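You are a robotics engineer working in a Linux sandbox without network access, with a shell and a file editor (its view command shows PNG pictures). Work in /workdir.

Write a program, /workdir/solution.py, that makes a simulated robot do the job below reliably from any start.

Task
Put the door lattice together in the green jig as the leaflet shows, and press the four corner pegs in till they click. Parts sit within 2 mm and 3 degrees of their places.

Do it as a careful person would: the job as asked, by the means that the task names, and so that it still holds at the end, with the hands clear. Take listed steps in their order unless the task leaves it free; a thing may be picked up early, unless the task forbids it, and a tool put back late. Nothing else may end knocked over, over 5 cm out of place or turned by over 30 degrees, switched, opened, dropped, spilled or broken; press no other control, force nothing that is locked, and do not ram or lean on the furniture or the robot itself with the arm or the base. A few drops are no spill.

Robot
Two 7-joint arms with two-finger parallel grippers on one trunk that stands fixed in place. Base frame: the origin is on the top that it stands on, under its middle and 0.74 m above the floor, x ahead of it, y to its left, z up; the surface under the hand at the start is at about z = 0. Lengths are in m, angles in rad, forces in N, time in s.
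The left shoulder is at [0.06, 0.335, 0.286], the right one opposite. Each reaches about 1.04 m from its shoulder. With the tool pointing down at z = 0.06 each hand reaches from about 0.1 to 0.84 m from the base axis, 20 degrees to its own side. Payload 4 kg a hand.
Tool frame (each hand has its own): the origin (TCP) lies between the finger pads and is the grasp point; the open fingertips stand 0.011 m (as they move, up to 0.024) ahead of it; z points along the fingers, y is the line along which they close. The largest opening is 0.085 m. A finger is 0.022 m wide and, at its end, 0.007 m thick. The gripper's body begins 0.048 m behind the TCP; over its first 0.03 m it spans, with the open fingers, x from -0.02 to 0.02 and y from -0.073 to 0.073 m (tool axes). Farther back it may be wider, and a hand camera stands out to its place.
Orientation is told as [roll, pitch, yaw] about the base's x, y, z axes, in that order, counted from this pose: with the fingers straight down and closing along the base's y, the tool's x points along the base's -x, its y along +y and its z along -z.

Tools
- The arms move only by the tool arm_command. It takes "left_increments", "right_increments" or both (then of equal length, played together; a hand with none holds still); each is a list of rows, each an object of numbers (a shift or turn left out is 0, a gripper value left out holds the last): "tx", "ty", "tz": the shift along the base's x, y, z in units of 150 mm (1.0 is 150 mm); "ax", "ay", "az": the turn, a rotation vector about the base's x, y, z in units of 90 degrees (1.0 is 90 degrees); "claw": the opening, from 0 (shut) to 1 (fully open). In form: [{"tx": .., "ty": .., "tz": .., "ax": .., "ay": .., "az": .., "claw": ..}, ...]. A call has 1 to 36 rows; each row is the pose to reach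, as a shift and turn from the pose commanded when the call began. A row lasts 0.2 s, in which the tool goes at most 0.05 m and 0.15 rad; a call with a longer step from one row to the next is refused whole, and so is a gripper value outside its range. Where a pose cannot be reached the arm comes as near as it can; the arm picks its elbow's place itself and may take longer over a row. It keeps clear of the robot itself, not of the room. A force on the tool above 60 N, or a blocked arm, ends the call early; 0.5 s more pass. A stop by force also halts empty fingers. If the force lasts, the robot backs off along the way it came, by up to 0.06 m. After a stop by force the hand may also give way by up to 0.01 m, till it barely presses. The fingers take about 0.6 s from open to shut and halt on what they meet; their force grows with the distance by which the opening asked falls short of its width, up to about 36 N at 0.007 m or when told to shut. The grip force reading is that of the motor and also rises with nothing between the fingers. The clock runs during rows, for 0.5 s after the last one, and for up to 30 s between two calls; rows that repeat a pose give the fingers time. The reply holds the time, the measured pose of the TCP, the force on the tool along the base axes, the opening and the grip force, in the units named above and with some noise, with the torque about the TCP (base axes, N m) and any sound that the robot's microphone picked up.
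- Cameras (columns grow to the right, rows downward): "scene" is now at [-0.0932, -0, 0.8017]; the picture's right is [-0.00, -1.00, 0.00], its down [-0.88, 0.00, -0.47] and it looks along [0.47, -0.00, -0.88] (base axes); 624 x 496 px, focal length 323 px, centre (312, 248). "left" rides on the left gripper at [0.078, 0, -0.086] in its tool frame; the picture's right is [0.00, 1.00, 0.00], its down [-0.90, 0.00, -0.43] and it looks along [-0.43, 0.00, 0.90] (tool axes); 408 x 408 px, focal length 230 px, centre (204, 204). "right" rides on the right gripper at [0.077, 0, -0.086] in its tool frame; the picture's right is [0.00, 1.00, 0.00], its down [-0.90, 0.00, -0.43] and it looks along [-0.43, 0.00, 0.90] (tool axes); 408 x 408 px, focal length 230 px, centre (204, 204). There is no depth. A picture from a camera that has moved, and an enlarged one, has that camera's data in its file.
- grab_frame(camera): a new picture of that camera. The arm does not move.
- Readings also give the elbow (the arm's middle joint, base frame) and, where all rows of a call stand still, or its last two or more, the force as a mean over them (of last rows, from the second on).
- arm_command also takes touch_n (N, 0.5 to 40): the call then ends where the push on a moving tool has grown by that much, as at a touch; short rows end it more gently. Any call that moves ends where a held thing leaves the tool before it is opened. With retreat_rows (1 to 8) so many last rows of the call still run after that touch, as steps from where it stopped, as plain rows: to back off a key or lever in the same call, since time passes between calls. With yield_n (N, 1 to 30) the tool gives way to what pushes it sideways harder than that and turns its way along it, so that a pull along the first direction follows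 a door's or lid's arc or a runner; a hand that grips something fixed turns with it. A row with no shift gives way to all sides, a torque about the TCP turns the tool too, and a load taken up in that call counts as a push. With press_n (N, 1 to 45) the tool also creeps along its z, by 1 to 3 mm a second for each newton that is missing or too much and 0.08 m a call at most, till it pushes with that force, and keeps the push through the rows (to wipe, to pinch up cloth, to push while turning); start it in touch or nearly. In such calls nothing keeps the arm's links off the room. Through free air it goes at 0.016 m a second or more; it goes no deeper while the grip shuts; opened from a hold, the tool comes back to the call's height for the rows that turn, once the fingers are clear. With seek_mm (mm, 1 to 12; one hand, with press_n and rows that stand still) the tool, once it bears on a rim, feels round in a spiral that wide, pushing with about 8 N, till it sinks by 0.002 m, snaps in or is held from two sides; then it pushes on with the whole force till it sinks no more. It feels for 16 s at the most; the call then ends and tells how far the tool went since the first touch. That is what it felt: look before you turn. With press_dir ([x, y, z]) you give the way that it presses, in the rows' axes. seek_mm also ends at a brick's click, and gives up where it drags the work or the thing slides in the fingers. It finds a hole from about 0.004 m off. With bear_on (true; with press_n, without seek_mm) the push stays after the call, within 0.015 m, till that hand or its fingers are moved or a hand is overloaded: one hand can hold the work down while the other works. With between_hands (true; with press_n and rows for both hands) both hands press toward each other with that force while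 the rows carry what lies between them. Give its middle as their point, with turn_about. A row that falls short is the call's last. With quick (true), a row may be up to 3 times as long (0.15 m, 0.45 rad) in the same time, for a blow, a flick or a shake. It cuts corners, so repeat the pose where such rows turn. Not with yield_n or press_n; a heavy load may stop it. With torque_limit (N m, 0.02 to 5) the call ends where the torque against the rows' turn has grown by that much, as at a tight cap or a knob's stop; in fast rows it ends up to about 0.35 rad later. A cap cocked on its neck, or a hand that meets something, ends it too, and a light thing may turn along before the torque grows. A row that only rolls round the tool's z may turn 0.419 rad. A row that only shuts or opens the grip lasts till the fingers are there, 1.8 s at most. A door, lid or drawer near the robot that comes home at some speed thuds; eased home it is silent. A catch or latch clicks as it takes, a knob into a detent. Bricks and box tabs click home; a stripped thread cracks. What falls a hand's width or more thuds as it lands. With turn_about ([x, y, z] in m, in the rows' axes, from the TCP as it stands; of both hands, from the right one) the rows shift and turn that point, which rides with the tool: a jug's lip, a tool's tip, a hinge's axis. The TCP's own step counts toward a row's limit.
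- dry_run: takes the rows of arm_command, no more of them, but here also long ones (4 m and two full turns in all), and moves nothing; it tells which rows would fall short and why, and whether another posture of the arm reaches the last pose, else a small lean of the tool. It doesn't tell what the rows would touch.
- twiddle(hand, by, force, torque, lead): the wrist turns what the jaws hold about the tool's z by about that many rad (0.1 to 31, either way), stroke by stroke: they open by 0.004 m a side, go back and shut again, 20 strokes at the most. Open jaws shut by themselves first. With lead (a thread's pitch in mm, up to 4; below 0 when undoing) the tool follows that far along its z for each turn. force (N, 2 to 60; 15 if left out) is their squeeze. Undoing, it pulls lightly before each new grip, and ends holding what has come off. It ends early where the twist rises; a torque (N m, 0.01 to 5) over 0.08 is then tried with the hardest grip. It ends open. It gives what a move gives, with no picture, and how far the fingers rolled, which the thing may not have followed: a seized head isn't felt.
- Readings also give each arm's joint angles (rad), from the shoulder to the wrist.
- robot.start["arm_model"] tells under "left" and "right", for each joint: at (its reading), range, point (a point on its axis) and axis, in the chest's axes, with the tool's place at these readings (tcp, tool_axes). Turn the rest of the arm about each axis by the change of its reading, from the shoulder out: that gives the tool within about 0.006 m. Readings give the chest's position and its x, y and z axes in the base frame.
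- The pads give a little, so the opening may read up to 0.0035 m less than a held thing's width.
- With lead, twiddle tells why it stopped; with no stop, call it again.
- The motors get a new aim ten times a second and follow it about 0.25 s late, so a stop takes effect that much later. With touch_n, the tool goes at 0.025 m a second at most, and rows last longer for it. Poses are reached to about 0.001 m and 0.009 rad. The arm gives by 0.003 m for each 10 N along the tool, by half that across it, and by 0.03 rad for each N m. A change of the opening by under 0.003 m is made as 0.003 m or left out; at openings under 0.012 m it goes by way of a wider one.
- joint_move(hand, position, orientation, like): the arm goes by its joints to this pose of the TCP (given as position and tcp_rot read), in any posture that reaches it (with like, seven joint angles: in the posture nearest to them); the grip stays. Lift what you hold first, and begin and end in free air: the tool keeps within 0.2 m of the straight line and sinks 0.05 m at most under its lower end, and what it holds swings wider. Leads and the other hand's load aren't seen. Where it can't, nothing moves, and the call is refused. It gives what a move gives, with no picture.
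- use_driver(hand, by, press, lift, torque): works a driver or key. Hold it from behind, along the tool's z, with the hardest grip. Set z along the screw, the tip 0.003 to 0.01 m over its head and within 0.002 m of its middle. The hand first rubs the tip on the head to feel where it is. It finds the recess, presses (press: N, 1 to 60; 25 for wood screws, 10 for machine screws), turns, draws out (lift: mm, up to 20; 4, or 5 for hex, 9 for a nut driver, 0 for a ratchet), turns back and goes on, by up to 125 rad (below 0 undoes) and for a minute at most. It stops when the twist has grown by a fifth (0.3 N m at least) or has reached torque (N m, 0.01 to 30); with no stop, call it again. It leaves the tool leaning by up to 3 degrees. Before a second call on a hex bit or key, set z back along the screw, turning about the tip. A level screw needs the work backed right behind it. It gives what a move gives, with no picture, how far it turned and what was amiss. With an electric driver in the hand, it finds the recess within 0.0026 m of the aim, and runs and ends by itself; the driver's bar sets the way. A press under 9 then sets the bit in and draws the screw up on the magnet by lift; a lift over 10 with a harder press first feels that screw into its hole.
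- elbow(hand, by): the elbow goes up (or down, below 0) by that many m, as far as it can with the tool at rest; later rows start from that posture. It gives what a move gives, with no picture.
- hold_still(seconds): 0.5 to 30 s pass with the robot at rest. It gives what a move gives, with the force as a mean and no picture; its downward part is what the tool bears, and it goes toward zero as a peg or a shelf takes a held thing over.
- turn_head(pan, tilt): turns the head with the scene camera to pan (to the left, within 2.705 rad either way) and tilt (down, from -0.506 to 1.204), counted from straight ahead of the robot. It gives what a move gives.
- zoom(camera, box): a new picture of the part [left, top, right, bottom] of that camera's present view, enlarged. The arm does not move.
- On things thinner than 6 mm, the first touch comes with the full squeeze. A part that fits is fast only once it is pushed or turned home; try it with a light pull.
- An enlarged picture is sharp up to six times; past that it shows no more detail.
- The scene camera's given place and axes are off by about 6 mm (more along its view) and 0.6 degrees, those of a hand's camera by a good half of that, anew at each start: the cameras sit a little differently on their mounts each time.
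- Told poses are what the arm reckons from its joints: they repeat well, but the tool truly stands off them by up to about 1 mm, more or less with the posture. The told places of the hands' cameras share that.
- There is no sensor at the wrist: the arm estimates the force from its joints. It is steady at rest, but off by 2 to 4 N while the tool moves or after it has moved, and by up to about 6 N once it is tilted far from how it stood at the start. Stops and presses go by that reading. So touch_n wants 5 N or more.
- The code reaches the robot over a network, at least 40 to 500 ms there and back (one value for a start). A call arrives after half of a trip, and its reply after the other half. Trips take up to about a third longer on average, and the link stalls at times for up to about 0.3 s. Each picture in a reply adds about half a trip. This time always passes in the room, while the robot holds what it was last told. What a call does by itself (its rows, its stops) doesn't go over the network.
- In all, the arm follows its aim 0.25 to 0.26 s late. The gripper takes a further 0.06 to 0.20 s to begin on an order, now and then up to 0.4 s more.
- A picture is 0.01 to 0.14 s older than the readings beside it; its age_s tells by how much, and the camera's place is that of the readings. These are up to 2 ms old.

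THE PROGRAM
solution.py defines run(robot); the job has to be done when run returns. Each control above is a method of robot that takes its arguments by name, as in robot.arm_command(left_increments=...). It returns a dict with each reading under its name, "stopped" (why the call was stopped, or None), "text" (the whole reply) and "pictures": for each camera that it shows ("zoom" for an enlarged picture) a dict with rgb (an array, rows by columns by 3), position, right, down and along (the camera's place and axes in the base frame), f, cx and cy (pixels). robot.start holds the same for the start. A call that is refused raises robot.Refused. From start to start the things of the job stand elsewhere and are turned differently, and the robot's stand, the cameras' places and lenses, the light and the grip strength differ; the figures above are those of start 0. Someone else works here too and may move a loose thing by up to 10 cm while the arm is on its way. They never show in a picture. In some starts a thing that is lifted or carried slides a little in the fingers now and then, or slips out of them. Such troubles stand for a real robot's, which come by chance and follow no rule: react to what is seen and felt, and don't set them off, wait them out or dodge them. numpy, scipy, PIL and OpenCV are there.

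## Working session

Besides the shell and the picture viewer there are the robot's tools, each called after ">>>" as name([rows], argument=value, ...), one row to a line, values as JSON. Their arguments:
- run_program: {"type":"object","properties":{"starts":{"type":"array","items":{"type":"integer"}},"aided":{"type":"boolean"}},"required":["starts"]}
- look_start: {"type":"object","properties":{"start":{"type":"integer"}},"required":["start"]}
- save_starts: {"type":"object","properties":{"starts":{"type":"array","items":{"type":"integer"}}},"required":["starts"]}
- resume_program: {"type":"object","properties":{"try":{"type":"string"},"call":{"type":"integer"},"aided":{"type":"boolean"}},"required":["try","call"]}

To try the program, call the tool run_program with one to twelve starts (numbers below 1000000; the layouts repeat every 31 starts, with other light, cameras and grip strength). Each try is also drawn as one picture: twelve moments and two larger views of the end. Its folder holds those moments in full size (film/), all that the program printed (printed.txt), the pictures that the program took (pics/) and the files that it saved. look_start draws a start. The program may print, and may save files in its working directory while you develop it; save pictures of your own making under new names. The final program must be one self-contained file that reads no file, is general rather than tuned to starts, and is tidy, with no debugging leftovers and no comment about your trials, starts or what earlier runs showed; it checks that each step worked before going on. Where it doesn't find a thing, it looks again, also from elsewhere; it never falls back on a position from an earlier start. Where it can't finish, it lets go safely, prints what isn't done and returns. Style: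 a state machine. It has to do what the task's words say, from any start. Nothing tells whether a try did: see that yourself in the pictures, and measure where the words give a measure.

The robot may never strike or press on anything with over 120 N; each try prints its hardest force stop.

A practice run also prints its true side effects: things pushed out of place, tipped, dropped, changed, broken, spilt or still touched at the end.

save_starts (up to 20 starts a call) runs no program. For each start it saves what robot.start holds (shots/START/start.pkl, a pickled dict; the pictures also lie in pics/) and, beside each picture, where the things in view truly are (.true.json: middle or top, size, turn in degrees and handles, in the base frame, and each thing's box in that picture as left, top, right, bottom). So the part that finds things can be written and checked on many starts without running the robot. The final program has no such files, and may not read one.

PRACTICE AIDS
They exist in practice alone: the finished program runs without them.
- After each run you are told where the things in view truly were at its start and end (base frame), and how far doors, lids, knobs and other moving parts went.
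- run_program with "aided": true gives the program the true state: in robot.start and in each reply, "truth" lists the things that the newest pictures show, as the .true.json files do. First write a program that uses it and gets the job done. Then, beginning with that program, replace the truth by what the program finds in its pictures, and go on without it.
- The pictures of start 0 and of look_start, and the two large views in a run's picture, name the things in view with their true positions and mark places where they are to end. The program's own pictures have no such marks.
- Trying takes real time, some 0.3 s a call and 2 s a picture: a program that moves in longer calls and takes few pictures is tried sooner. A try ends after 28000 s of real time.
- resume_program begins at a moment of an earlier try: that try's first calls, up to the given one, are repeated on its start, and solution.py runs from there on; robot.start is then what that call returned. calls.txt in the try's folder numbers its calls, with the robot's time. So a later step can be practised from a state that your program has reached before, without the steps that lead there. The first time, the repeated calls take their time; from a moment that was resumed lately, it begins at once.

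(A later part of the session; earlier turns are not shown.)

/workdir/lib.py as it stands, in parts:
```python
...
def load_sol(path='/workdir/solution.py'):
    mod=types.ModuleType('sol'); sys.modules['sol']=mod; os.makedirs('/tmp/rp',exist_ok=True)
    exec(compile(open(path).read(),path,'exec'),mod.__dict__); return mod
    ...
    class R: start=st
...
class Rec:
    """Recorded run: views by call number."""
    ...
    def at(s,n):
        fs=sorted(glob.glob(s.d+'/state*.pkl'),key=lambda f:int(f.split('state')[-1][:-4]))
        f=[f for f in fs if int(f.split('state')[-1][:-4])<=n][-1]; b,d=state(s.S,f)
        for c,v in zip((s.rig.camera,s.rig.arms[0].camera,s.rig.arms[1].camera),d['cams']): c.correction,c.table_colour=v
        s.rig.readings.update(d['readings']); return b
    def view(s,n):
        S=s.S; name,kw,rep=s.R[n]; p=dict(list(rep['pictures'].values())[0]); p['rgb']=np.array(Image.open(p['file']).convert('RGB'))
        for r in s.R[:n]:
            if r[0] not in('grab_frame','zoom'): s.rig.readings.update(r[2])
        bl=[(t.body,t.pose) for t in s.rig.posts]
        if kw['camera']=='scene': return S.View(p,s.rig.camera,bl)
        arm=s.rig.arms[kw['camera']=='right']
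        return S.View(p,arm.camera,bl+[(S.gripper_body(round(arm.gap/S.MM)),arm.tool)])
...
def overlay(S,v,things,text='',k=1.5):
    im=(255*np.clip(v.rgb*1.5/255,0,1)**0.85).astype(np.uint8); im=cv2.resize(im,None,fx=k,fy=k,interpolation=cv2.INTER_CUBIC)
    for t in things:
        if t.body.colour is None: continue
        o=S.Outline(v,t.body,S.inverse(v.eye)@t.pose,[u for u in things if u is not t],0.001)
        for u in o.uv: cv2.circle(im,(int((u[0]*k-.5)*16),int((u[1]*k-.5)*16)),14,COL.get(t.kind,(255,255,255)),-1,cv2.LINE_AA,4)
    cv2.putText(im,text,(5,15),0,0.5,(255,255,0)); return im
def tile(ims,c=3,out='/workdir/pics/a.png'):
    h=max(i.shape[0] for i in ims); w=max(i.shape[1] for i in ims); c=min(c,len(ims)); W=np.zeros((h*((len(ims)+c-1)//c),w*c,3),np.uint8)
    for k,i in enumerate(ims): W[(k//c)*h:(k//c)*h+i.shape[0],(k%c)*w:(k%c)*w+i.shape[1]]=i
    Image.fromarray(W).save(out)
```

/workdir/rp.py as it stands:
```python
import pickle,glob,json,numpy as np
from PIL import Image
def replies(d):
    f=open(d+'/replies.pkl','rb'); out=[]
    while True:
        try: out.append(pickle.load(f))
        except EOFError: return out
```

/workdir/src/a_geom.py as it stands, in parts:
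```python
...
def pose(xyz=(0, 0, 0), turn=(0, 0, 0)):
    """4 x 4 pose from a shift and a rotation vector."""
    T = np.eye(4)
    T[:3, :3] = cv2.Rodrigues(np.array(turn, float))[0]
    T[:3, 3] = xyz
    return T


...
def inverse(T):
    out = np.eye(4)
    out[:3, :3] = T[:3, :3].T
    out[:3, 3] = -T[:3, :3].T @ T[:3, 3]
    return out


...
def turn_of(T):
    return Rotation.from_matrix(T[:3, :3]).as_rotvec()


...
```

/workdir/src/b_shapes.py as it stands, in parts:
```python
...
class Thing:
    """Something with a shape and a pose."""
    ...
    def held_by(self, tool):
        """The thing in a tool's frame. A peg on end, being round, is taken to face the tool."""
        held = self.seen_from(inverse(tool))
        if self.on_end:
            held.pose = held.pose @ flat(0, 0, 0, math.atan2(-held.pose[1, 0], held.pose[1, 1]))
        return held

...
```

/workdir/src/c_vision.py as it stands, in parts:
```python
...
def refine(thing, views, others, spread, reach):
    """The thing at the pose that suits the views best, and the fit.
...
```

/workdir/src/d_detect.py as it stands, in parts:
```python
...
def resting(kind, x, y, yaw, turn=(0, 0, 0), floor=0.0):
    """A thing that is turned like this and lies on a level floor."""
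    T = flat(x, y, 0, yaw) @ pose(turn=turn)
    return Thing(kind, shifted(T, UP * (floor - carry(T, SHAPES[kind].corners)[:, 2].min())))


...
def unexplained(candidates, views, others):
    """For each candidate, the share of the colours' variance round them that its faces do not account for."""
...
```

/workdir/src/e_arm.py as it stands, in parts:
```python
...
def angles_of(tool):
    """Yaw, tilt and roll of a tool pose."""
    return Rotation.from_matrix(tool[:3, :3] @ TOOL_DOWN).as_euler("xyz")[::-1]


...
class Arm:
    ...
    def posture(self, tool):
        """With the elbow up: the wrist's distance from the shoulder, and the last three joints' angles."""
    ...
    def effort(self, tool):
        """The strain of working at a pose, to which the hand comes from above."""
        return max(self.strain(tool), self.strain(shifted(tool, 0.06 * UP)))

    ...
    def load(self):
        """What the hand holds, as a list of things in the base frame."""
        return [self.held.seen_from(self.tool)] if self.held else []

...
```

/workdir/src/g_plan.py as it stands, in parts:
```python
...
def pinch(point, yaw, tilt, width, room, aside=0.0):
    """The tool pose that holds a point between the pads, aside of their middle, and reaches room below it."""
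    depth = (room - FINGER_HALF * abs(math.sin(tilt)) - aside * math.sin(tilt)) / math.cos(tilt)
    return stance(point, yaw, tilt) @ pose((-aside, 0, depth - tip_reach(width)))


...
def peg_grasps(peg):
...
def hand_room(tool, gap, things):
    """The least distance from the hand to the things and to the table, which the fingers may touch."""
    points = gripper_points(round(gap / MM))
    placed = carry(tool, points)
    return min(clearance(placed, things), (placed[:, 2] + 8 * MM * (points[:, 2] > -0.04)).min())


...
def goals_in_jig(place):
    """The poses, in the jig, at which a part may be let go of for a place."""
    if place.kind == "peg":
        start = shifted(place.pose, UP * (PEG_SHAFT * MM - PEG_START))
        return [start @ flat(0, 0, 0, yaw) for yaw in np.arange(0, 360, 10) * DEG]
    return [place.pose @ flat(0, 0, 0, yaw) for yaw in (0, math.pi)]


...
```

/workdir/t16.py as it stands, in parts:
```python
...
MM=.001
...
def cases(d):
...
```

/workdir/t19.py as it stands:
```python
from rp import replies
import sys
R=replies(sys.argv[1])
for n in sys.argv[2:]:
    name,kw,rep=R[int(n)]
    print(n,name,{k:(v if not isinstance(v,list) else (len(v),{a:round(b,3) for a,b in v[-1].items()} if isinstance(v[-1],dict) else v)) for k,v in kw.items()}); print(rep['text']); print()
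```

View /workdir/pics/a.png

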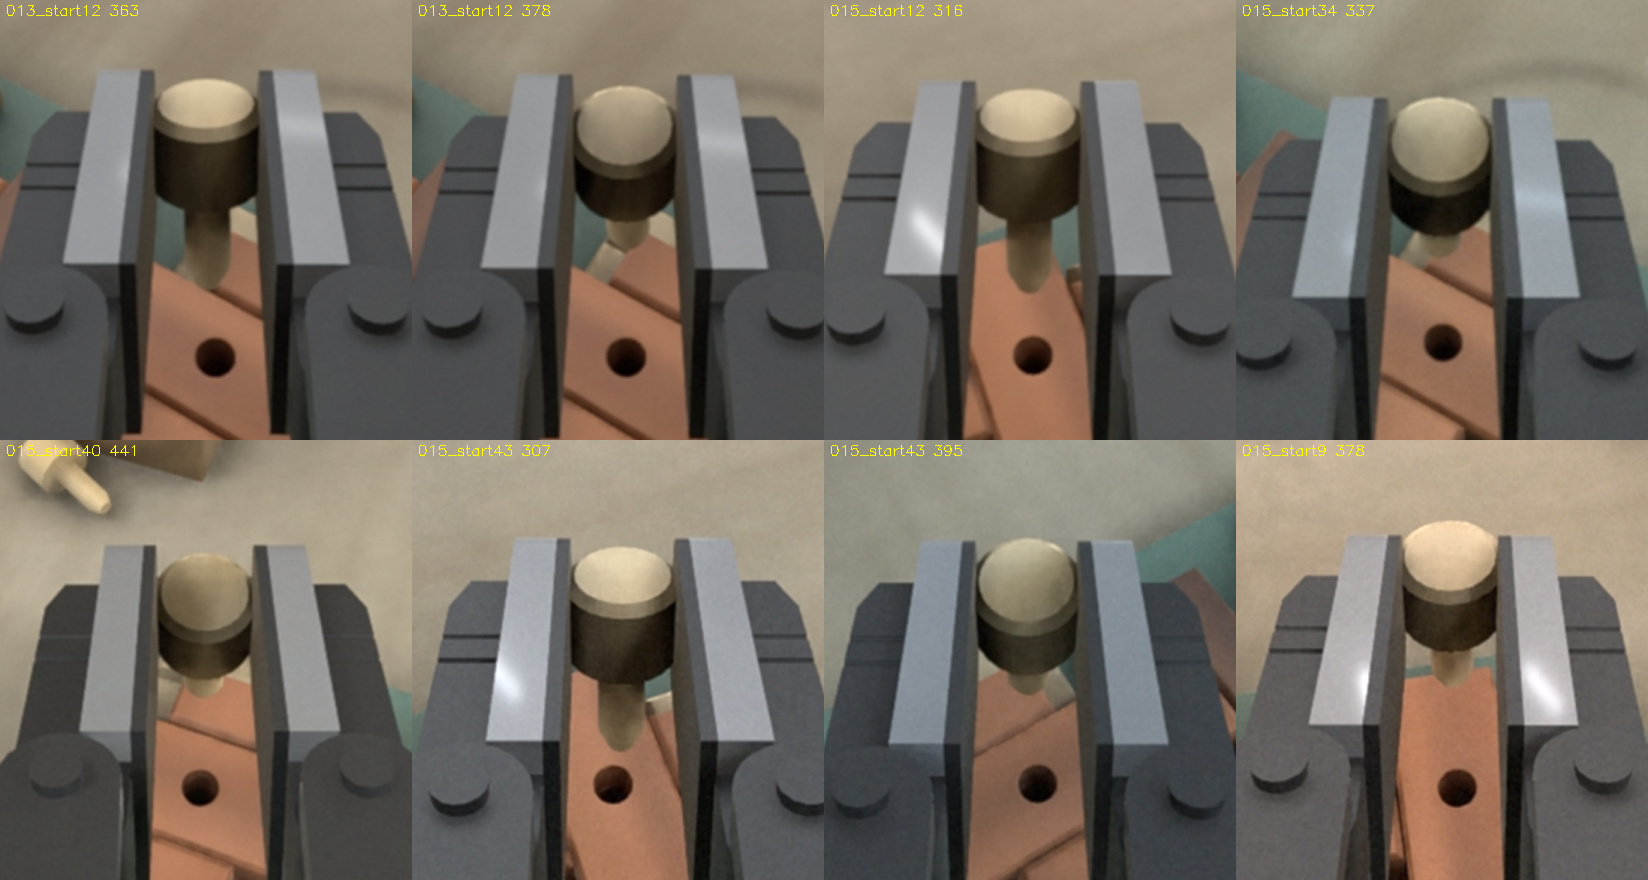

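```bash
cd /workdir && for p in "013_start12 363" "015_start12 316" "015_start43 307"; do set -- $p; grep -B12 "pic $2 zoom" runs/$1/log.txt | cut -c1-200; echo; done
```

```text
STATE choose t 640 tries 1
   saved 352
   errand right pegS(423,-122,7 q0.85) carry [118. -88.  30.] cost 0.55 open 26 [101.48 -20.     0.  ] [-5.17  0.   23.8 ]
STATE take t 640 tries 1
   travel left [100.  655.  260.9] [180.   0.   0.] 40 miss 0.6 None
   travel right [ 425.69 -134.71   57.69] [101.48 -20.     0.  ] 26 miss 0.5 None
   pic 356 zoom
   pre [  1.31  -0.32   0.     0.    -0.   -60.42] [0.13 0.05 0.   0.   0.   7.61] 0.90 90
   down -0.4927510247066669 0.7397372807930851 [-0.2, -1.4, 0.3]
   grip 14.0 27.1 [0.0, -1.4, 0.5]
STATE carry t 663 tries 1
   travel right [445.61 151.73  95.76] [-59.56  70.29   0.21] 52 miss 0.8 None
   pic 363 zoom

   seen pegS(502,-97,7 q0.73) pegS(422,-122,7 q0.88) pegS(482,-3,7 q0.89) pegS(494,90,7 q0.82)
STATE choose t 549 tries 1
   saved 307
   errand right pegS(422,-122,7 q0.88) carry [118.  88.  30.] cost 0.49 open 26 [107.34 -22.5    0.  ] [-5.08  0.   24.46]
STATE take t 549 tries 1
   travel right [ 426.18 -135.23   57.75] [107.34 -22.5    0.  ] 13 miss 0.9 None
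   pic 309 zoom
   pre [   0.94   -1.74    0.      0.     -0.   -137.66] [ 0.14  0.08  0.    0.    0.   10.4 ] 0.92 89
   down 0.0491915665831108 1.0462442432282462 [0.0, -2.1, 1.2]
   grip 14.0 26.3 [0.0, -2.1, 1.2]
STATE carry t 566 tries 1
   travel right [278.95 161.18  97.72] [-20.12  67.6   -0.12] 57 miss 1.1 None
   pic 316 zoom

   seen pegS(504,-97,7 q0.81) pegS(425,-120,7 q0.77)
STATE choose t 515 tries 1
   saved 299
   errand right pegS(425,-120,7 q0.77) carry [118.  88.  30.] cost 0.48 open 26 [ 94.78 -22.5    0.  ] [-5.08  0.   24.46]
STATE take t 515 tries 1
   travel right [ 425.98 -133.83   57.75] [ 94.78 -22.5    0.  ] 8 miss 0.5 None
   pic 301 zoom
   pre [ 0.25 -0.17  0.   -0.    0.   25.21] [0.12 0.05 0.   0.   0.   6.88] 0.93 81
   down -0.05080698458531652 0.5781032579379853 [0.3, 0.0, 0.5]
   grip 13.700000000000001 35.7 [0.2, -0.8, 0.8]
STATE carry t 530 tries 1
   travel right [283.   162.04  97.32] [-19.71  67.48   0.45] 58 miss 0.7 None
   pic 307 zoom
```

```bash
cd /workdir && cat > t27.py <<'E'
from lib import *
S=load_sol(); ims=[]
for d,n in [('013_start12',356),('015_start12',309),('015_start43',301),('015_start9',372)]:
    r=Rec(S,'/workdir/runs/'+d); b=r.at(n); v=r.view(n); im=overlay(S,v,[], '%s %d'%(d,n),1.5)
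    ims.append(im)
tile(ims,2)
E
python3 t27.py; python3 t19.py runs/015_start43 303 304 305 306 | grep -vE "^left|^chest|^head" | cut -c1-300
```

```text
303 arm_command {'right_increments': (5, {'tx': -0.001, 'ty': -0.001, 'tz': -0.121, 'ax': -0.0, 'ay': -0.001, 'az': -0.001}), 'touch_n': 10}
t: 529.0
right_position: [0.4258, -0.1345, 0.0277]
right_tcp_rot: [0.004, -0.393, 1.681]
right_contact_force: [0.3, 0.0, 0.5]
right_wrist_torque: [-0.23, -0.05, -0.06]
right_finger_gap: 0.0263
right_grasp_force: 0.0
right_joint angles: [0.026, 0.726, -0.243, 2.056, -0.616, 0.407, -1.094]
right_elbow: [0.338, -0.3279, 0.6009]
right joints allow a turn about the tool's z of: [2.443, -5.934]

304 arm_command {'right_increments': (2, {'tx': 0.0, 'ty': 0.0, 'tz': 0.0, 'ax': 0.0, 'ay': 0.0, 'az': 0.0, 'claw': 0.0})}
t: 530.4
right_position: [0.4258, -0.134, 0.0277]
right_tcp_rot: [0.004, -0.393, 1.681]
right_contact_force: [0.2, -0.8, 0.8]
right_mean force: [0.13, -0.47, 0.78]
right_wrist_torque: [-0.17, -0.11, -0.07]
right_finger_gap: 0.0137
right_grasp_force: 35.7
right_joint angles: [0.028, 0.726, -0.243, 2.056, -0.616, 0.407, -1.094]
right_elbow: [0.338, -0.3279, 0.6009]
right joints allow a turn about the tool's z of: [2.443, -5.934]

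305 arm_command {'right_increments': (30, {'tx': -0.439, 'ty': 1.342, 'tz': 0.421, 'ax': -0.01, 'ay': -0.236, 'az': 1.78})}
t: 537.1
right_position: [0.3592, 0.0675, 0.0909]
right_tcp_rot: [-0.004, -0.131, -1.787]
right_contact_force: [0.5, -0.3, -0.6]
right_wrist_torque: [-0.08, 0.06, -0.01]
right_finger_gap: 0.0137
right_grasp_force: 36.1
right_joint angles: [0.658, 0.827, -0.527, 1.471, 0.469, 1.101, 0.042]
right_elbow: [0.3071, -0.1469, 0.5731]
right joints allow a turn about the tool's z of: [4.189, -3.491]

306 arm_command {'right_increments': (28, {'tx': -0.513, 'ty': 0.631, 'tz': 0.043, 'ax': 0.789, 'ay': 0.433, 'az': 0.771})}
t: 543.3
right_position: [0.2836, 0.1617, 0.0972]
right_tcp_rot: [0.002, 1.178, -0.347]
right_contact_force: [-2.0, 1.8, 0.9]
right_wrist_torque: [-0.05, -0.27, -0.09]
right_finger_gap: 0.0137
right_grasp_force: 36.1
right_joint angles: [0.26, 1.593, -1.311, 1.045, 0.257, 1.415, 1.765]
right_elbow: [0.469, -0.232, 0.2829]
right joints allow a turn about the tool's z of: [5.585, -1.571]
```

View /workdir/pics/a.png

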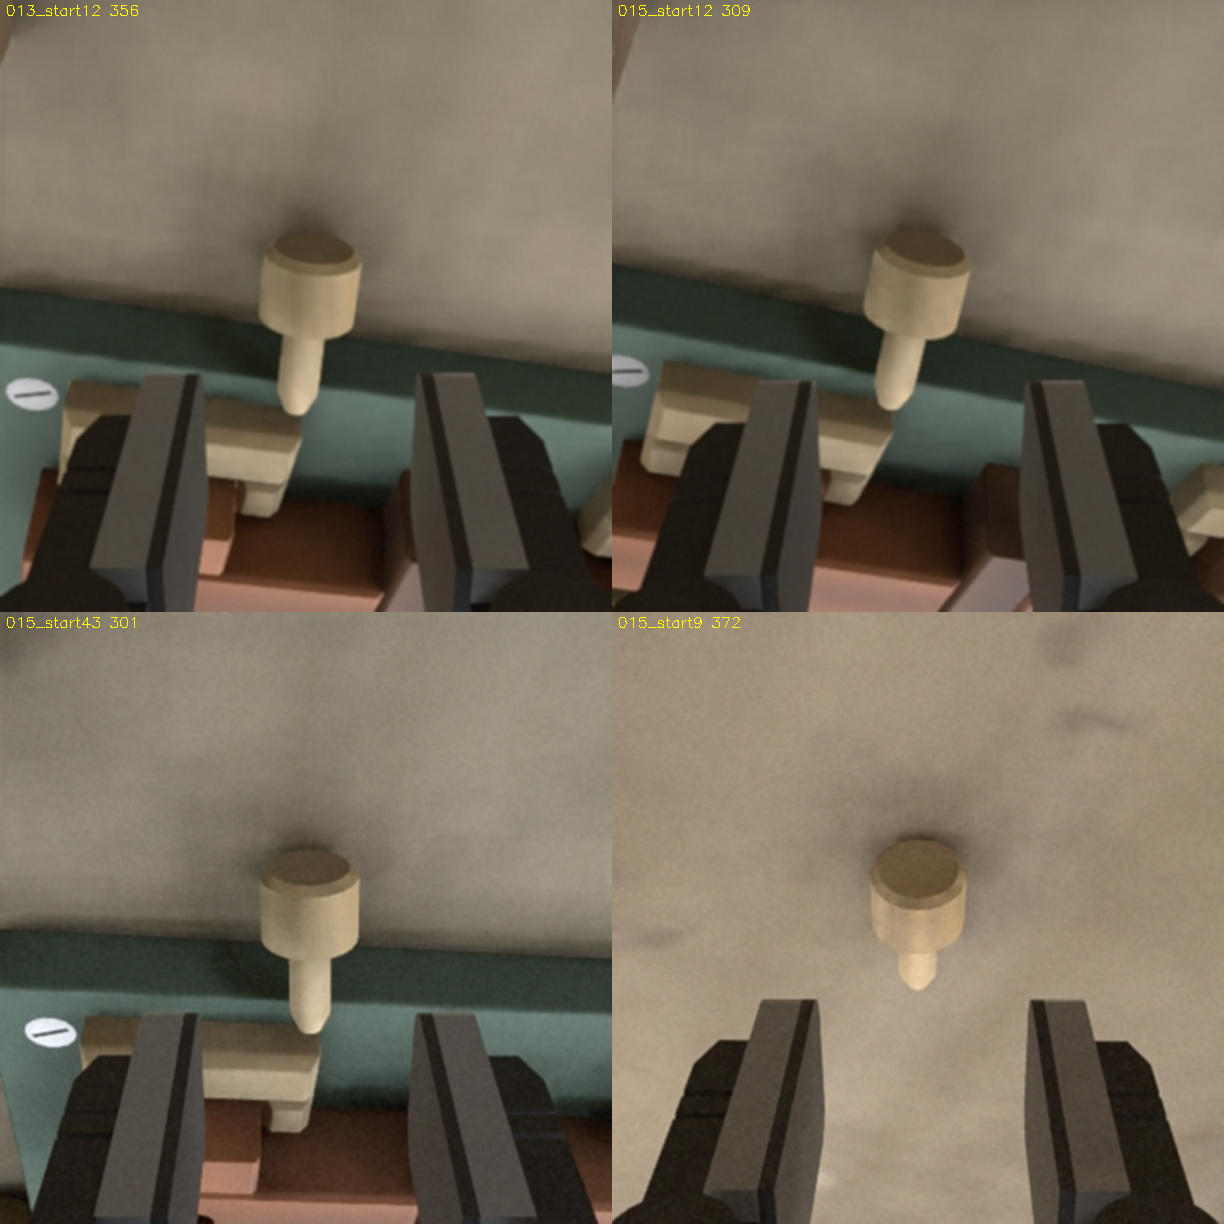

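```bash
cd /workdir && cat > t29.py <<'E'
from lib import *
import t16
S=t16.S; MM=.001
real={('013_start12',363),('015_start12',316),('015_start43',307),('015_start9',378)}
for d in sorted(glob.glob('runs/015_*'))+['runs/013_start12']:
    r=Rec(S,d)
    for n,st,h,nxt in t16.cases(d):
        if d.endswith('013_start12') and n not in(363,378): continue
        b=r.at(n); v=r.view(n); arm=r.rig.arms[r.R[n][1]['camera']=='right']; arm.held=h
        p=arm.load[0]; head=S.pose((0,0,S.PEG_HEAD/2*MM))
        G=[S.Thing('peg',p.pose@head@S.pose(turn=(0,t,0))@S.inverse(head)) for t in np.arange(-4,5)/4]
        F=[S.refine(g,[v],b.built,[1.5*MM,MM,2*MM,.01,.1,0],5*MM)[0] for g in G]
        u=S.unexplained(F,[v],b.built); T=np.array([S.turn_of(S.inverse(p.pose)@f.pose)[1] for f in F]); q=np.array([f.quality for f in F]); m=u-.4*q
        near=np.abs(T)<.06
        k=np.argmin(m); k0=np.flatnonzero(near)[np.argmin(m[near])] if near.any() else None
        print(d[5:],n,st,'REAL' if (d[5:],n) in real else '    ','best %.2f q%.2f m%.2f'%(T[k],q[k],m[k]),'| straight',k0 is not None and '%.2f q%.2f m%.2f'%(T[k0],q[k0],m[k0]),'| from0 %.2f q%.2f'%(T[4],q[4]),flush=True)
E
python3 t29.py
```

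```text
015_start12 316 carry REAL best 0.39 q0.97 m0.08 | straight False | from0 0.23 q0.81
015_start12 330 carry      best -0.00 q1.00 m0.02 | straight -0.00 q1.00 m0.02 | from0 -0.00 q0.98
015_start12 332 insert      best -0.00 q0.87 m0.15 | straight -0.00 q0.87 m0.15 | from0 -0.00 q0.87
015_start12 357 carry      best 0.01 q0.96 m-0.00 | straight 0.01 q0.96 m-0.00 | from0 0.01 q0.95
015_start12 359 insert      best 0.01 q0.77 m0.17 | straight 0.01 q0.77 m0.17 | from0 0.01 q0.77
015_start12 386 carry      best 0.01 q0.96 m0.09 | straight 0.01 q0.96 m0.09 | from0 0.01 q0.96
015_start12 389 insert      best 0.01 q0.93 m0.16 | straight 0.01 q0.93 m0.16 | from0 0.01 q0.93
015_start12 424 carry      best 0.00 q1.00 m0.09 | straight 0.00 q1.00 m0.09 | from0 0.00 q0.98
015_start12 426 insert      best -0.07 q0.73 m0.25 | straight False | from0 -0.07 q0.73
015_start34 313 carry      best 0.00 q0.98 m0.02 | straight 0.00 q0.98 m0.02 | from0 0.00 q0.96
015_start34 315 insert      best 0.01 q0.76 m0.14 | straight 0.01 q0.76 m0.14 | from0 0.01 q0.76
015_start34 337 carry      best -0.12 q0.89 m0.01 | straight 0.01 q0.85 m0.06 | from0 0.01 q0.85
015_start34 339 insert      best 0.03 q0.80 m0.13 | straight 0.03 q0.80 m0.13 | from0 0.03 q0.80
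015_start34 365 carry      best 0.01 q0.93 m0.06 | straight 0.01 q0.93 m0.06 | from0 0.01 q0.89
015_start34 368 insert      best 0.03 q0.77 m0.22 | straight 0.03 q0.77 m0.22 | from0 0.03 q0.77
015_start34 405 carry      best 0.00 q0.96 m0.01 | straight 0.00 q0.96 m0.01 | from0 0.01 q0.96
015_start34 408 insert      best -0.00 q0.75 m0.22 | straight -0.00 q0.75 m0.22 | from0 -0.00 q0.75
015_start40 357 carry      best 0.00 q1.00 m-0.02 | straight 0.00 q1.00 m-0.02 | from0 0.00 q0.98
015_start40 360 insert      best 0.01 q0.87 m0.15 | straight 0.01 q0.87 m0.15 | from0 0.01 q0.87
015_start40 391 carry      best 0.01 q0.93 m-0.03 | straight 0.01 q0.93 m-0.03 | from0 0.01 q0.93
015_start40 393 insert      best 0.02 q0.82 m0.15 | straight 0.02 q0.82 m0.15 | from0 0.02 q0.82
015_start40 441 carry      best 0.00 q1.00 m0.04 | straight 0.00 q1.00 m0.04 | from0 0.00 q1.00
015_start40 455 carry      best 0.00 q0.98 m0.02 | straight 0.00 q0.98 m0.02 | from0 0.00 q0.96
015_start40 460 insert      best 0.00 q0.87 m0.19 | straight 0.00 q0.87 m0.19 | from0 0.00 q0.87
015_start43 307 carry REAL best 0.37 q1.00 m0.09 | straight 0.05 q0.71 m0.21 | from0 0.25 q0.85
015_start43 322 carry      best -0.00 q0.96 m0.05 | straight -0.00 q0.96 m0.05 | from0 -0.00 q0.94
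015_start43 326 insert      best -0.00 q0.78 m0.19 | straight -0.00 q0.78 m0.19 | from0 -0.00 q0.78
015_start43 350 carry      best 0.00 q0.93 m0.08 | straight 0.00 q0.93 m0.08 | from0 0.00 q0.92
015_start43 352 insert      best 0.01 q0.89 m0.24 | straight 0.01 q0.89 m0.24 | from0 0.01 q0.88
015_start43 395 carry      best 0.01 q0.94 m0.04 | straight 0.01 q0.94 m0.04 | from0 0.01 q0.94
015_start43 411 carry      best 0.01 q0.92 m-0.00 | straight 0.01 q0.92 m-0.00 | from0 0.01 q0.89
015_start43 414 insert      best 0.01 q0.82 m0.19 | straight 0.01 q0.82 m0.19 | from0 0.01 q0.82
015_start43 452 carry      best 0.00 q1.00 m0.08 | straight 0.00 q1.00 m0.08 | from0 0.00 q1.00
015_start43 456 insert      best -0.07 q0.90 m0.19 | straight False | from0 -0.06 q0.89
015_start44 330 carry      best -0.92 q0.89 m0.09 | straight -0.00 q1.00 m0.17 | from0 -0.00 q1.00
015_start5 381 carry      best 0.00 q0.94 m0.04 | straight 0.00 q0.94 m0.04 | from0 0.00 q0.94
015_start5 383 insert      best -0.00 q0.69 m0.22 | straight -0.00 q0.69 m0.22 | from0 -0.00 q0.69
015_start5 408 carry      best -0.00 q0.90 m0.06 | straight -0.00 q0.90 m0.06 | from0 -0.00 q0.90
015_start5 413 insert      best 0.00 q0.84 m0.18 | straight 0.00 q0.84 m0.18 | from0 0.00 q0.84
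015_start5 448 carry      best 0.01 q0.90 m0.07 | straight 0.01 q0.90 m0.07 | from0 0.01 q0.84
015_start5 450 insert      best 0.01 q0.73 m0.27 | straight 0.01 q0.73 m0.27 | from0 0.01 q0.73
015_start5 487 carry      best -0.00 q0.81 m0.06 | straight -0.00 q0.81 m0.06 | from0 -0.00 q0.78
015_start5 490 insert      best -0.06 q0.77 m0.22 | straight -0.06 q0.77 m0.22 | from0 -0.06 q0.77
015_start7 304 carry      best -0.01 q0.98 m0.09 | straight -0.01 q0.98 m0.09 | from0 -0.01 q0.98
015_start7 309 insert      best -0.00 q0.88 m0.17 | straight -0.00 q0.88 m0.17 | from0 -0.00 q0.87
015_start7 333 carry      best 0.00 q0.96 m-0.03 | straight 0.00 q0.96 m-0.03 | from0 0.00 q0.96
015_start7 335 insert      best 0.00 q0.85 m0.16 | straight 0.00 q0.85 m0.16 | from0 0.00 q0.85
015_start7 362 carry      best 0.00 q0.91 m0.03 | straight 0.00 q0.91 m0.03 | from0 0.00 q0.91
015_start7 365 insert      best 0.02 q0.81 m0.22 | straight 0.02 q0.81 m0.22 | from0 0.02 q0.79
015_start7 389 carry      best 0.01 q1.00 m-0.01 | straight 0.01 q1.00 m-0.01 | from0 0.01 q1.00
015_start7 391 insert      best 0.01 q0.93 m0.13 | straight 0.01 q0.93 m0.13 | from0 0.01 q0.93
015_start9 378 carry REAL best 0.10 q1.00 m-0.03 | straight False | from0 0.10 q1.00
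015_start9 381 insert      best 0.10 q0.80 m0.15 | straight False | from0 0.10 q0.80
015_start9 411 carry      best 0.01 q0.98 m0.00 | straight 0.01 q0.98 m0.00 | from0 0.00 q0.98
015_start9 415 insert      best -0.00 q0.75 m0.23 | straight -0.00 q0.75 m0.23 | from0 -0.00 q0.75
015_start9 455 carry      best 0.01 q0.98 m0.01 | straight 0.01 q0.98 m0.01 | from0 0.01 q0.98
015_start9 458 insert      best 0.01 q0.70 m0.17 | straight 0.01 q0.70 m0.17 | from0 0.01 q0.70
015_start9 497 carry      best 0.02 q0.87 m0.03 | straight 0.02 q0.87 m0.03 | from0 0.02 q0.87
015_start9 499 insert      best 0.02 q0.76 m0.22 | straight 0.02 q0.76 m0.22 | from0 0.02 q0.76
013_start12 363 carry REAL best 0.29 q0.84 m0.06 | straight 0.03 q0.80 m0.14 | from0 0.29 q0.84
013_start12 378 carry      best 0.00 q1.00 m-0.00 | straight 0.00 q1.00 m-0.00 | from0 0.00 q1.00
```

```bash
cd /workdir && cat t24.py; grep -E "errand.*peg" runs/015_start9/log.txt | cut -c1-170; echo;  grep -E "errand.*peg|TROUBLE" runs/015_start40/log.txt | cut -c1-170 | head -24
```

```text
from lib import *
S=load_sol(); S.log=lambda *a:None; np.set_printoptions(precision=2,suppress=True,linewidth=200)
r=Rec(S,'runs/012_start9'); b=r.at(9999); arms=r.rig.arms; leaf=b.walls[-1]
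peg=S.resting('peg',.45,-.36,0,(0,np.pi/2,0))
for jx,jy in ((.35,.05),(.35,0),(.3,0),(.3,.05),(.3,.1)):
  b.jig=S.flat(jx,jy,0,np.pi/2); leaf.pose[:2,3]=[.57,jy+.05]
  for place in b.steps[5]:
    b.filled=[p for s in b.steps for p in s if p is not place]; b.loose=[]; out=[]
    for g in S.peg_grasps(peg):
        h=peg.held_by(g.tool); t=S.angles_of(g.tool)[1]/S.DEG
        cs=[S.best_goal(a,g.tool,h,g.width,[b.jig@x for x in S.goals_in_jig(place)],b.everything)[0] for a in arms]
        if min(cs)<9: out.append('t%d %.1f/%.1f'%(t,*cs))
    H=S.handy_goals(b,arms,peg,[place])
    print(jx,jy,place.middle[:2]*1000,out,len(H),[(round(g[0,3],2),round(g[1,3],2),round(S.heading(g@S.pose(turn=(0,-1,0)))/S.DEG)) for g in H][:6])
   errand left pegS(456,-355,7 q0.62) carry [-118.  -88.   30.] cost 1.88 open 26 [-10.7 -26.   -0. ] [-4.94  0.   25.38]
   errand right pegS(250,-392,7 q0.83) carry [118.  88.  30.] cost 0.35 open 26 [112.38 -22.5    0.  ] [-5.08  0.   24.46]
   errand right pegS(447,-356,7 q1.00) carry [118.  88.  30.] cost 0.35 open 26 [156.36 -22.5    0.  ] [-5.08  0.   24.46]
   errand right pegS(447,-355,7 q1.00) carry [118.  88.  30.] cost 0.35 open 26 [155.17 -22.5    0.  ] [-5.08 -0.   24.46]
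   errand left pegS(475,150,7 q0.83) lay_down None cost 2.61 open 26 [135.77   0.     0.  ] [-5.5   0.   18.31]
   errand left pegS(475,149,7 q0.93) lay_down None cost 2.61 open 26 [135.23   0.     0.  ] [-5.5   0.   18.31]
   errand right pegS(340,-120,7 q1.00) carry [118. -88.  30.] cost 0.59 open 26 [135.  -22.5   0. ] [-5.08  0.   24.46]
   errand right pegS(338,-120,7 q0.79) carry [118. -88.  30.] cost 0.59 open 26 [135.37 -22.5    0.  ] [-5.08  0.   24.46]
   errand left pegS(449,-92,7 q0.71) lay_down None cost 4.59 open 39 [81.78  0.    0.  ] [ 7.   -2.5  17.71]
   errand left pegS(450,-90,7 q0.96) lay_down None cost 4.89 open 39 [86.46  0.    0.  ] [ 1.02 -2.28 17.71]
   errand right pegS(340,-120,7 q1.00) carry [-118.  -88.   30.] cost 0.73 open 26 [135.  -22.5   0. ] [-5.08  0.   24.46]
   errand right pegS(341,-112,7 q0.71) carry [-118.  -88.   30.] cost 0.73 open 26 [135.48 -22.5    0.  ] [-5.08  0.   24.46]

TROUBLE a short lattice bar slipped out of the fingers
   errand right pegS(248,-393,7 q0.72) carry [118.  88.  30.] cost 0.33 open 26 [129.63 -22.5    0.  ] [-5.08  0.   24.46]
   errand right pegS(250,-392,7 q0.88) carry [118.  88.  30.] cost 0.33 open 26 [113.44 -22.5   -0.  ] [-5.08  0.   24.46]
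   errand right pegS(134,-626,7 q0.65) carry [118. -88.  30.] cost 0.59 open 26 [ 81.98 -26.     0.  ] [-4.94  0.   25.38]
   errand right pegS(447,-356,7 q0.72) carry [118. -88.  30.] cost 0.59 open 26 [149.74 -26.     0.  ] [-4.94 -0.   25.38]
   errand right pegS(446,-356,7 q0.79) carry [118. -88.  30.] cost 0.58 open 26 [163.41 -26.     0.  ] [-4.94  0.   25.38]
   errand left pegS(475,147,7 q1.00) lay_down None cost 2.63 open 26 [135.34   0.     0.  ] [-5.5   0.   18.31]
   errand left pegS(474,149,7 q0.79) lay_down None cost 2.63 open 26 [135.49   0.     0.  ] [-5.5   0.   18.31]
   errand right pegS(340,-140,7 q1.00) carry [-118.  -88.   30.] cost 0.90 open 26 [ 90.  -22.5  -0. ] [-5.08  0.   24.46]
   errand right pegS(339,-139,7 q0.79) carry [-118.  -88.   30.] cost 0.89 open 26 [ 91.51 -22.5   -0.  ] [-5.08 -0.   24.46]
   errand right pegS(310,320,7 q1.00) carry [-118.  -88.   30.] cost 0.78 open 26 [135.  -22.5   0. ] [-5.08 -0.   24.46]
   errand right pegS(307,323,7 q0.92) carry [-118.  -88.   30.] cost 0.79 open 26 [135.24 -22.5    0.  ] [-5.08 -0.   24.46]
   errand left pegS(449,-93,7 q0.71) lay_down None cost 4.59 open 39 [84.  0.  0.] [ 7.   -2.5  17.71]
   errand left pegS(449,-91,7 q1.00) lay_down None cost 4.92 open 39 [84.17  0.    0.  ] [ 1.02 -2.28 17.71]
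   errand right pegS(340,-140,7 q1.00) lay_down None cost 2.50 open 26 [135.  -22.5   0. ] [-5.08  0.   24.46]
   errand right pegS(341,-139,7 q0.93) lay_down None cost 2.50 open 26 [133.61 -22.5    0.  ] [-5.08  0.   24.46]
   errand right pegS(340,-140,7 q1.00) lay_down None cost 2.50 open 26 [135.  -22.5   0. ] [-5.08  0.   24.46]
   errand right pegS(339,-141,7 q0.75) lay_down None cost 2.50 open 26 [136.23 -22.5    0.  ] [-5.08  0.   24.46]
   errand right pegS(340,-140,7 q1.00) lay_down None cost 2.50 open 26 [135.  -22.5   0. ] [-5.08  0.   24.46]
   errand right pegS(338,-140,7 q0.79) lay_down None cost 2.50 open 26 [134.39 -22.5    0.  ] [-5.08  0.   24.46]
TROUBLE a corner peg slipped out of the fingers
   errand right pegS(292,-96,7 q0.87) lay_down None cost 2.50 open 26 [138.37 -22.5    0.  ] [-5.08 -0.   24.46]
TROUBLE a corner peg slipped out of the fingers
   errand right pegD(305,-108,11 q0.96) lay_down None cost 2.58 open 26 [-90. -15.   0.] [ 2.58 -0.   16.31]
```

```bash
cd /workdir && time python3 t24.py | cut -c1-330
```

```text
0.35 0.05 [118. -88.] ['t-22 1.0/0.8', 't-25 1.0/0.4', 't59 0.1/0.1'] 24 [(np.float64(0.37), np.float64(0.26), 0), (np.float64(0.37), np.float64(0.28), 45), (np.float64(0.37), np.float64(0.28), 90), (np.float64(0.37), np.float64(0.28), -135), (np.float64(0.37), np.float64(0.28), -90), (np.float64(0.37), np.float64(0.28), -45)]
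0.35 0.05 [118.  88.] ['t-22 inf/0.5', 't-25 inf/0.4', 't59 0.1/0.1'] 16 [(np.float64(0.37), np.float64(0.28), -135), (np.float64(0.37), np.float64(0.28), -90), (np.float64(0.37), np.float64(0.28), -45), (np.float64(0.37), np.float64(-0.18), 0), (np.float64(0.37), np.float64(-0.18), 45), (np.float64(0.37), np.float64(-0.18), 90)
0.35 0.05 [-118.  -88.] ['t-22 inf/0.8', 't-19 inf/0.8', 't-25 0.7/0.7', 't59 0.1/0.1'] 26 [(np.float64(0.37), np.float64(0.26), 0), (np.float64(0.37), np.float64(0.28), 45), (np.float64(0.37), np.float64(0.28), 90), (np.float64(0.37), np.float64(0.26), 180), (np.float64(0.37), np.float64(0.28), -135), (np.float64(0.37), np.floa
0.35 0.05 [-118.   88.] ['t-22 0.9/inf', 't-25 0.9/inf', 't59 0.1/0.1'] 19 [(np.float64(0.37), np.float64(0.26), 0), (np.float64(0.37), np.float64(0.28), 45), (np.float64(0.37), np.float64(0.28), 90), (np.float64(0.37), np.float64(0.28), -135), (np.float64(0.37), np.float64(0.28), -90), (np.float64(0.37), np.float64(0.28), -45)]
0.35 0 [118. -88.] ['t-22 0.9/1.0', 't-25 0.9/0.5', 't59 0.1/0.1'] 26 [(np.float64(0.37), np.float64(0.22), 0), (np.float64(0.37), np.float64(0.22), 45), (np.float64(0.37), np.float64(0.24), 90), (np.float64(0.37), np.float64(0.22), 135), (np.float64(0.37), np.float64(0.22), 180), (np.float64(0.37), np.float64(0.22), -135)]
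0.35 0 [118.  88.] ['t-22 inf/0.6', 't-25 inf/0.6', 't59 0.1/0.1'] 19 [(np.float64(0.37), np.float64(0.22), 0), (np.float64(0.37), np.float64(0.22), 135), (np.float64(0.37), np.float64(0.22), 180), (np.float64(0.37), np.float64(0.22), -135), (np.float64(0.37), np.float64(0.22), -90), (np.float64(0.37), np.float64(0.22), -45)]
0.35 0 [-118.  -88.] ['t-22 1.0/0.9', 't-19 inf/0.9', 't-25 0.6/0.9', 't59 0.2/0.1'] 26 [(np.float64(0.37), np.float64(0.22), 0), (np.float64(0.37), np.float64(0.22), 45), (np.float64(0.37), np.float64(0.24), 90), (np.float64(0.37), np.float64(0.22), 135), (np.float64(0.37), np.float64(0.22), 180), (np.float64(0.37), np.float64(
0.35 0 [-118.   88.] ['t-22 0.6/inf', 't-25 0.6/inf', 't59 0.1/0.1'] 19 [(np.float64(0.37), np.float64(0.22), 0), (np.float64(0.37), np.float64(0.22), 45), (np.float64(0.37), np.float64(0.24), 90), (np.float64(0.37), np.float64(0.22), -135), (np.float64(0.37), np.float64(0.22), -90), (np.float64(0.37), np.float64(0.22), -45)]
0.3 0 [118. -88.] ['t-22 inf/1.0', 't-19 inf/1.1', 't-25 inf/0.6', 't59 0.1/0.1'] 17 [(np.float64(0.34), np.float64(0.22), 0), (np.float64(0.34), np.float64(0.22), -135), (np.float64(0.34), np.float64(0.22), -90), (np.float64(0.34), np.float64(0.22), -45), (np.float64(0.34), np.float64(-0.22), 0), (np.float64(0.34), np.float64(-
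0.3 0 [118.  88.] ['t-22 inf/0.7', 't-25 inf/0.7', 't59 0.1/0.1'] 17 [(np.float64(0.34), np.float64(0.22), 0), (np.float64(0.34), np.float64(0.22), -135), (np.float64(0.34), np.float64(0.22), -90), (np.float64(0.34), np.float64(0.22), -45), (np.float64(0.34), np.float64(-0.22), 0), (np.float64(0.34), np.float64(-0.22), 45)]
0.3 0 [-118.  -88.] ['t-22 0.7/inf', 't-19 1.1/inf', 't-25 0.6/inf', 't59 0.1/0.1'] 17 [(np.float64(0.34), np.float64(0.22), 0), (np.float64(0.34), np.float64(0.22), 45), (np.float64(0.34), np.float64(0.24), 90), (np.float64(0.34), np.float64(0.22), -135), (np.float64(0.34), np.float64(0.22), -90), (np.float64(0.34), np.float64(
0.3 0 [-118.   88.] ['t-22 0.7/inf', 't-25 0.7/inf', 't59 0.1/0.1'] 17 [(np.float64(0.34), np.float64(0.22), 0), (np.float64(0.34), np.float64(0.22), 45), (np.float64(0.34), np.float64(0.24), 90), (np.float64(0.34), np.float64(0.22), -135), (np.float64(0.34), np.float64(0.22), -90), (np.float64(0.34), np.float64(0.22), -45)]
0.3 0.05 [118. -88.] ['t-22 inf/0.8', 't-19 inf/0.9', 't-25 inf/0.4', 't59 0.1/0.1'] 17 [(np.float64(0.34), np.float64(0.28), -135), (np.float64(0.34), np.float64(0.28), -90), (np.float64(0.34), np.float64(0.28), -45), (np.float64(0.34), np.float64(-0.18), 0), (np.float64(0.34), np.float64(-0.18), 45), (np.float64(0.34), np.floa
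0.3 0.05 [118.  88.] ['t-22 inf/0.5', 't-25 inf/0.5', 't59 0.1/0.1'] 16 [(np.float64(0.34), np.float64(0.28), -135), (np.float64(0.34), np.float64(0.28), -90), (np.float64(0.34), np.float64(0.28), -45), (np.float64(0.34), np.float64(-0.18), 0), (np.float64(0.34), np.float64(-0.18), 45), (np.float64(0.34), np.float64(-0.18), 90)]
0.3 0.05 [-118.  -88.] ['t-22 0.9/1.0', 't-19 inf/1.0', 't-25 0.8/1.0', 't59 0.1/0.1'] 23 [(np.float64(0.34), np.float64(0.26), 0), (np.float64(0.34), np.float64(0.28), 45), (np.float64(0.34), np.float64(0.28), 90), (np.float64(0.34), np.float64(0.28), -135), (np.float64(0.34), np.float64(0.28), -90), (np.float64(0.34), np.float
0.3 0.05 [-118.   88.] ['t-22 1.0/inf', 't-25 1.0/inf', 't59 0.1/0.1'] 18 [(np.float64(0.34), np.float64(0.26), 0), (np.float64(0.34), np.float64(0.28), 45), (np.float64(0.34), np.float64(0.28), 90), (np.float64(0.34), np.float64(0.28), -90), (np.float64(0.34), np.float64(0.28), -45), (np.float64(0.34), np.float64(-0.18), 0)]
0.3 0.1 [118. -88.] ['t-22 inf/0.6', 't-19 inf/0.6', 't-25 inf/0.3', 't59 0.1/0.1'] 17 [(np.float64(0.34), np.float64(0.32), -135), (np.float64(0.34), np.float64(0.32), -90), (np.float64(0.34), np.float64(0.32), -45), (np.float64(0.34), np.float64(-0.12), 0), (np.float64(0.34), np.float64(-0.12), 45), (np.float64(0.34), np.float
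0.3 0.1 [118.  88.] ['t-22 inf/0.3', 't-25 inf/0.3', 't59 0.1/0.2'] 16 [(np.float64(0.34), np.float64(0.32), -135), (np.float64(0.34), np.float64(0.32), -90), (np.float64(0.34), np.float64(0.32), -45), (np.float64(0.34), np.float64(-0.12), 0), (np.float64(0.34), np.float64(-0.12), 45), (np.float64(0.34), np.float64(-0.12), 90)]
0.3 0.1 [-118.  -88.] ['t-22 1.0/0.8', 't-19 inf/0.8', 't-25 1.0/0.8', 't59 0.1/0.1'] 24 [(np.float64(0.34), np.float64(0.32), 0), (np.float64(0.34), np.float64(0.32), 45), (np.float64(0.34), np.float64(0.34), 90), (np.float64(0.34), np.float64(0.32), -135), (np.float64(0.34), np.float64(0.32), -90), (np.float64(0.34), np.float6
0.3 0.1 [-118.   88.] ['t59 0.1/0.1'] 1 [(np.float64(0.31), np.float64(-0.3), 45)]
real	1m13.500s
user	1m13.613s
sys	0m0.067s
```

```bash
cd /workdir && cat > t30.py <<'E'
from lib import *
S=load_sol(); S.log=lambda *a:None; np.set_printoptions(precision=2,suppress=True,linewidth=200)
r=Rec(S,'runs/012_start9'); b=r.at(9999); arms=r.rig.arms
b.filled=[p for s in b.steps[:5] for p in s]; b.loose=[]
print('jig',b.jig[:3,3])
def spares(a,tool):
    span, swing, bend, twist = a.posture(tool)
    x, y, _ = tool[:3, 3] - S.WRIST_TO_TCP * tool[:3, 2] - a.shoulder
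    inward = -a.side * np.arctan2(y, x); ft=np.hypot(x, y + 2 * a.shoulder[1])
    return dict(near=(span - 0.255) / 0.05, far=(0.715 - span) / 0.06, b0=(bend - 0.2) / 0.3, b1=(1.95 - bend) / 0.3,swing=(2.0 - abs(swing)) / 0.8, twist=(2.75 - abs(twist)) / 0.6, inward=(1.3 - inward) / 0.4, twin=(ft - 0.2) / 0.1)
peg=S.resting('peg',.45,-.36,0,(0,np.pi/2,0)); g=list(S.peg_grasps(peg))[0]; h=peg.held_by(g.tool); place=b.steps[5][3]
for goal in S.goals_in_jig(place):
    tool=b.jig@goal@S.inverse(h.pose); out=[]
    for a in arms:
        s=spares(a,tool); k=min(s,key=s.get); out.append('%6s %5.2f'%(k,s[k]))
    print('%5.0f'%(S.angles_of(tool)[0]/S.DEG),out,'room %.1f'%(S.hand_room(tool,.019,b.everything)*1000))
print('axial pickup, right arm: feasible tool yaws by spot')
a=arms[1]
for x in (.2,.3,.4,.5):
  for y in (-.5,-.35,-.2,.3,.45):
    ok=[]
    for yaw in range(0,360,15):
        t=S.pinch((x,y,.007),yaw*S.DEG,60*S.DEG,.014,.0062,-.006)
        if a.effort(t)<0.8 and S.hand_room(t,.026,b.everything)>.003: ok.append(yaw)
    print(x,y,ok)
E
python3 t30.py
```

```text
jig [0.3 0.1 0. ]
  -90 ['    b1 -0.54', '  near -1.27'] room 2.5
  -80 ['    b1 -0.73', '  near -0.37'] room 2.5
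  -70 ['    b1 -0.82', ' twist  0.08'] room 2.5
  -60 ['    b1 -0.80', ' twist -0.30'] room 2.5
  -50 ['    b1 -0.67', ' twist -0.59'] room 2.5
  -40 ['    b1 -0.44', ' twist -0.50'] room 2.5
  -30 [' twist -0.16', ' twist -0.34'] room 2.5
  -20 [' twist -0.09', ' twist -0.24'] room 2.5
  -10 [' twist -0.06', ' twist -0.18'] room 2.5
    0 [' twist -0.06', ' twist -0.16'] room 2.5
   10 [' twist -0.10', ' twist -0.17'] room 2.5
   20 [' twist -0.17', ' twist -0.20'] room 2.5
   30 [' twist -0.28', ' twist -0.27'] room 2.5
   40 [' twist -0.45', ' twist -0.36'] room 2.5
   50 [' twist -0.62', ' twist -0.47'] room 2.5
   60 [' twist -0.31', ' twist -0.60'] room 2.5
   70 [' twist  0.07', ' twist -0.57'] room 2.5
   80 ['  near -0.36', ' twist -0.44'] room 2.5
   90 ['  near -1.25', '  twin -0.45'] room 2.5
  100 ['  near -1.97', '  twin -0.94'] room -11.0
  110 ['    b1 -2.84', '  twin -1.25'] room -31.0
  120 ['  near -2.27', '  twin -1.17'] room -34.9
  130 ['  near -1.73', 'inward -0.89'] room 2.5
  140 ['inward -1.95', 'inward -1.09'] room 2.5
  150 ['inward -2.01', 'inward -1.29'] room -1.0
  160 ['inward -1.96', 'inward -1.48'] room -23.1
  170 ['inward -1.86', 'inward -1.66'] room -18.4
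 -180 ['inward -1.72', 'inward -1.84'] room -16.6
 -170 ['inward -1.57', 'inward -2.00'] room -20.6
 -160 ['inward -1.41', 'inward -2.14'] room 2.1
 -150 ['inward -1.23', 'inward -2.24'] room 2.5
 -140 ['inward -1.05', 'inward -2.25'] room 2.5
 -130 ['  twin -1.12', '  near -2.21'] room -14.6
 -120 ['  twin -1.54', '  near -2.63'] room -43.3
 -110 ['  twin -1.46', '  near -2.57'] room -40.5
 -100 ['  twin -1.00', '  near -2.05'] room -0.5
axial pickup, right arm: feasible tool yaws by spot
0.2 -0.5 []
0.2 -0.35 []
0.2 -0.2 []
0.2 0.3 []
0.2 0.45 [300, 315]
0.3 -0.5 []
0.3 -0.35 []
0.3 -0.2 []
0.3 0.3 []
0.3 0.45 [285, 300]
0.4 -0.5 []
0.4 -0.35 []
0.4 -0.2 []
0.4 0.3 []
0.4 0.45 [285]
0.5 -0.5 [45, 60, 255, 270]
0.5 -0.35 []
0.5 -0.2 [90, 300, 315]
0.5 0.3 [270]
0.5 0.45 [270]
```

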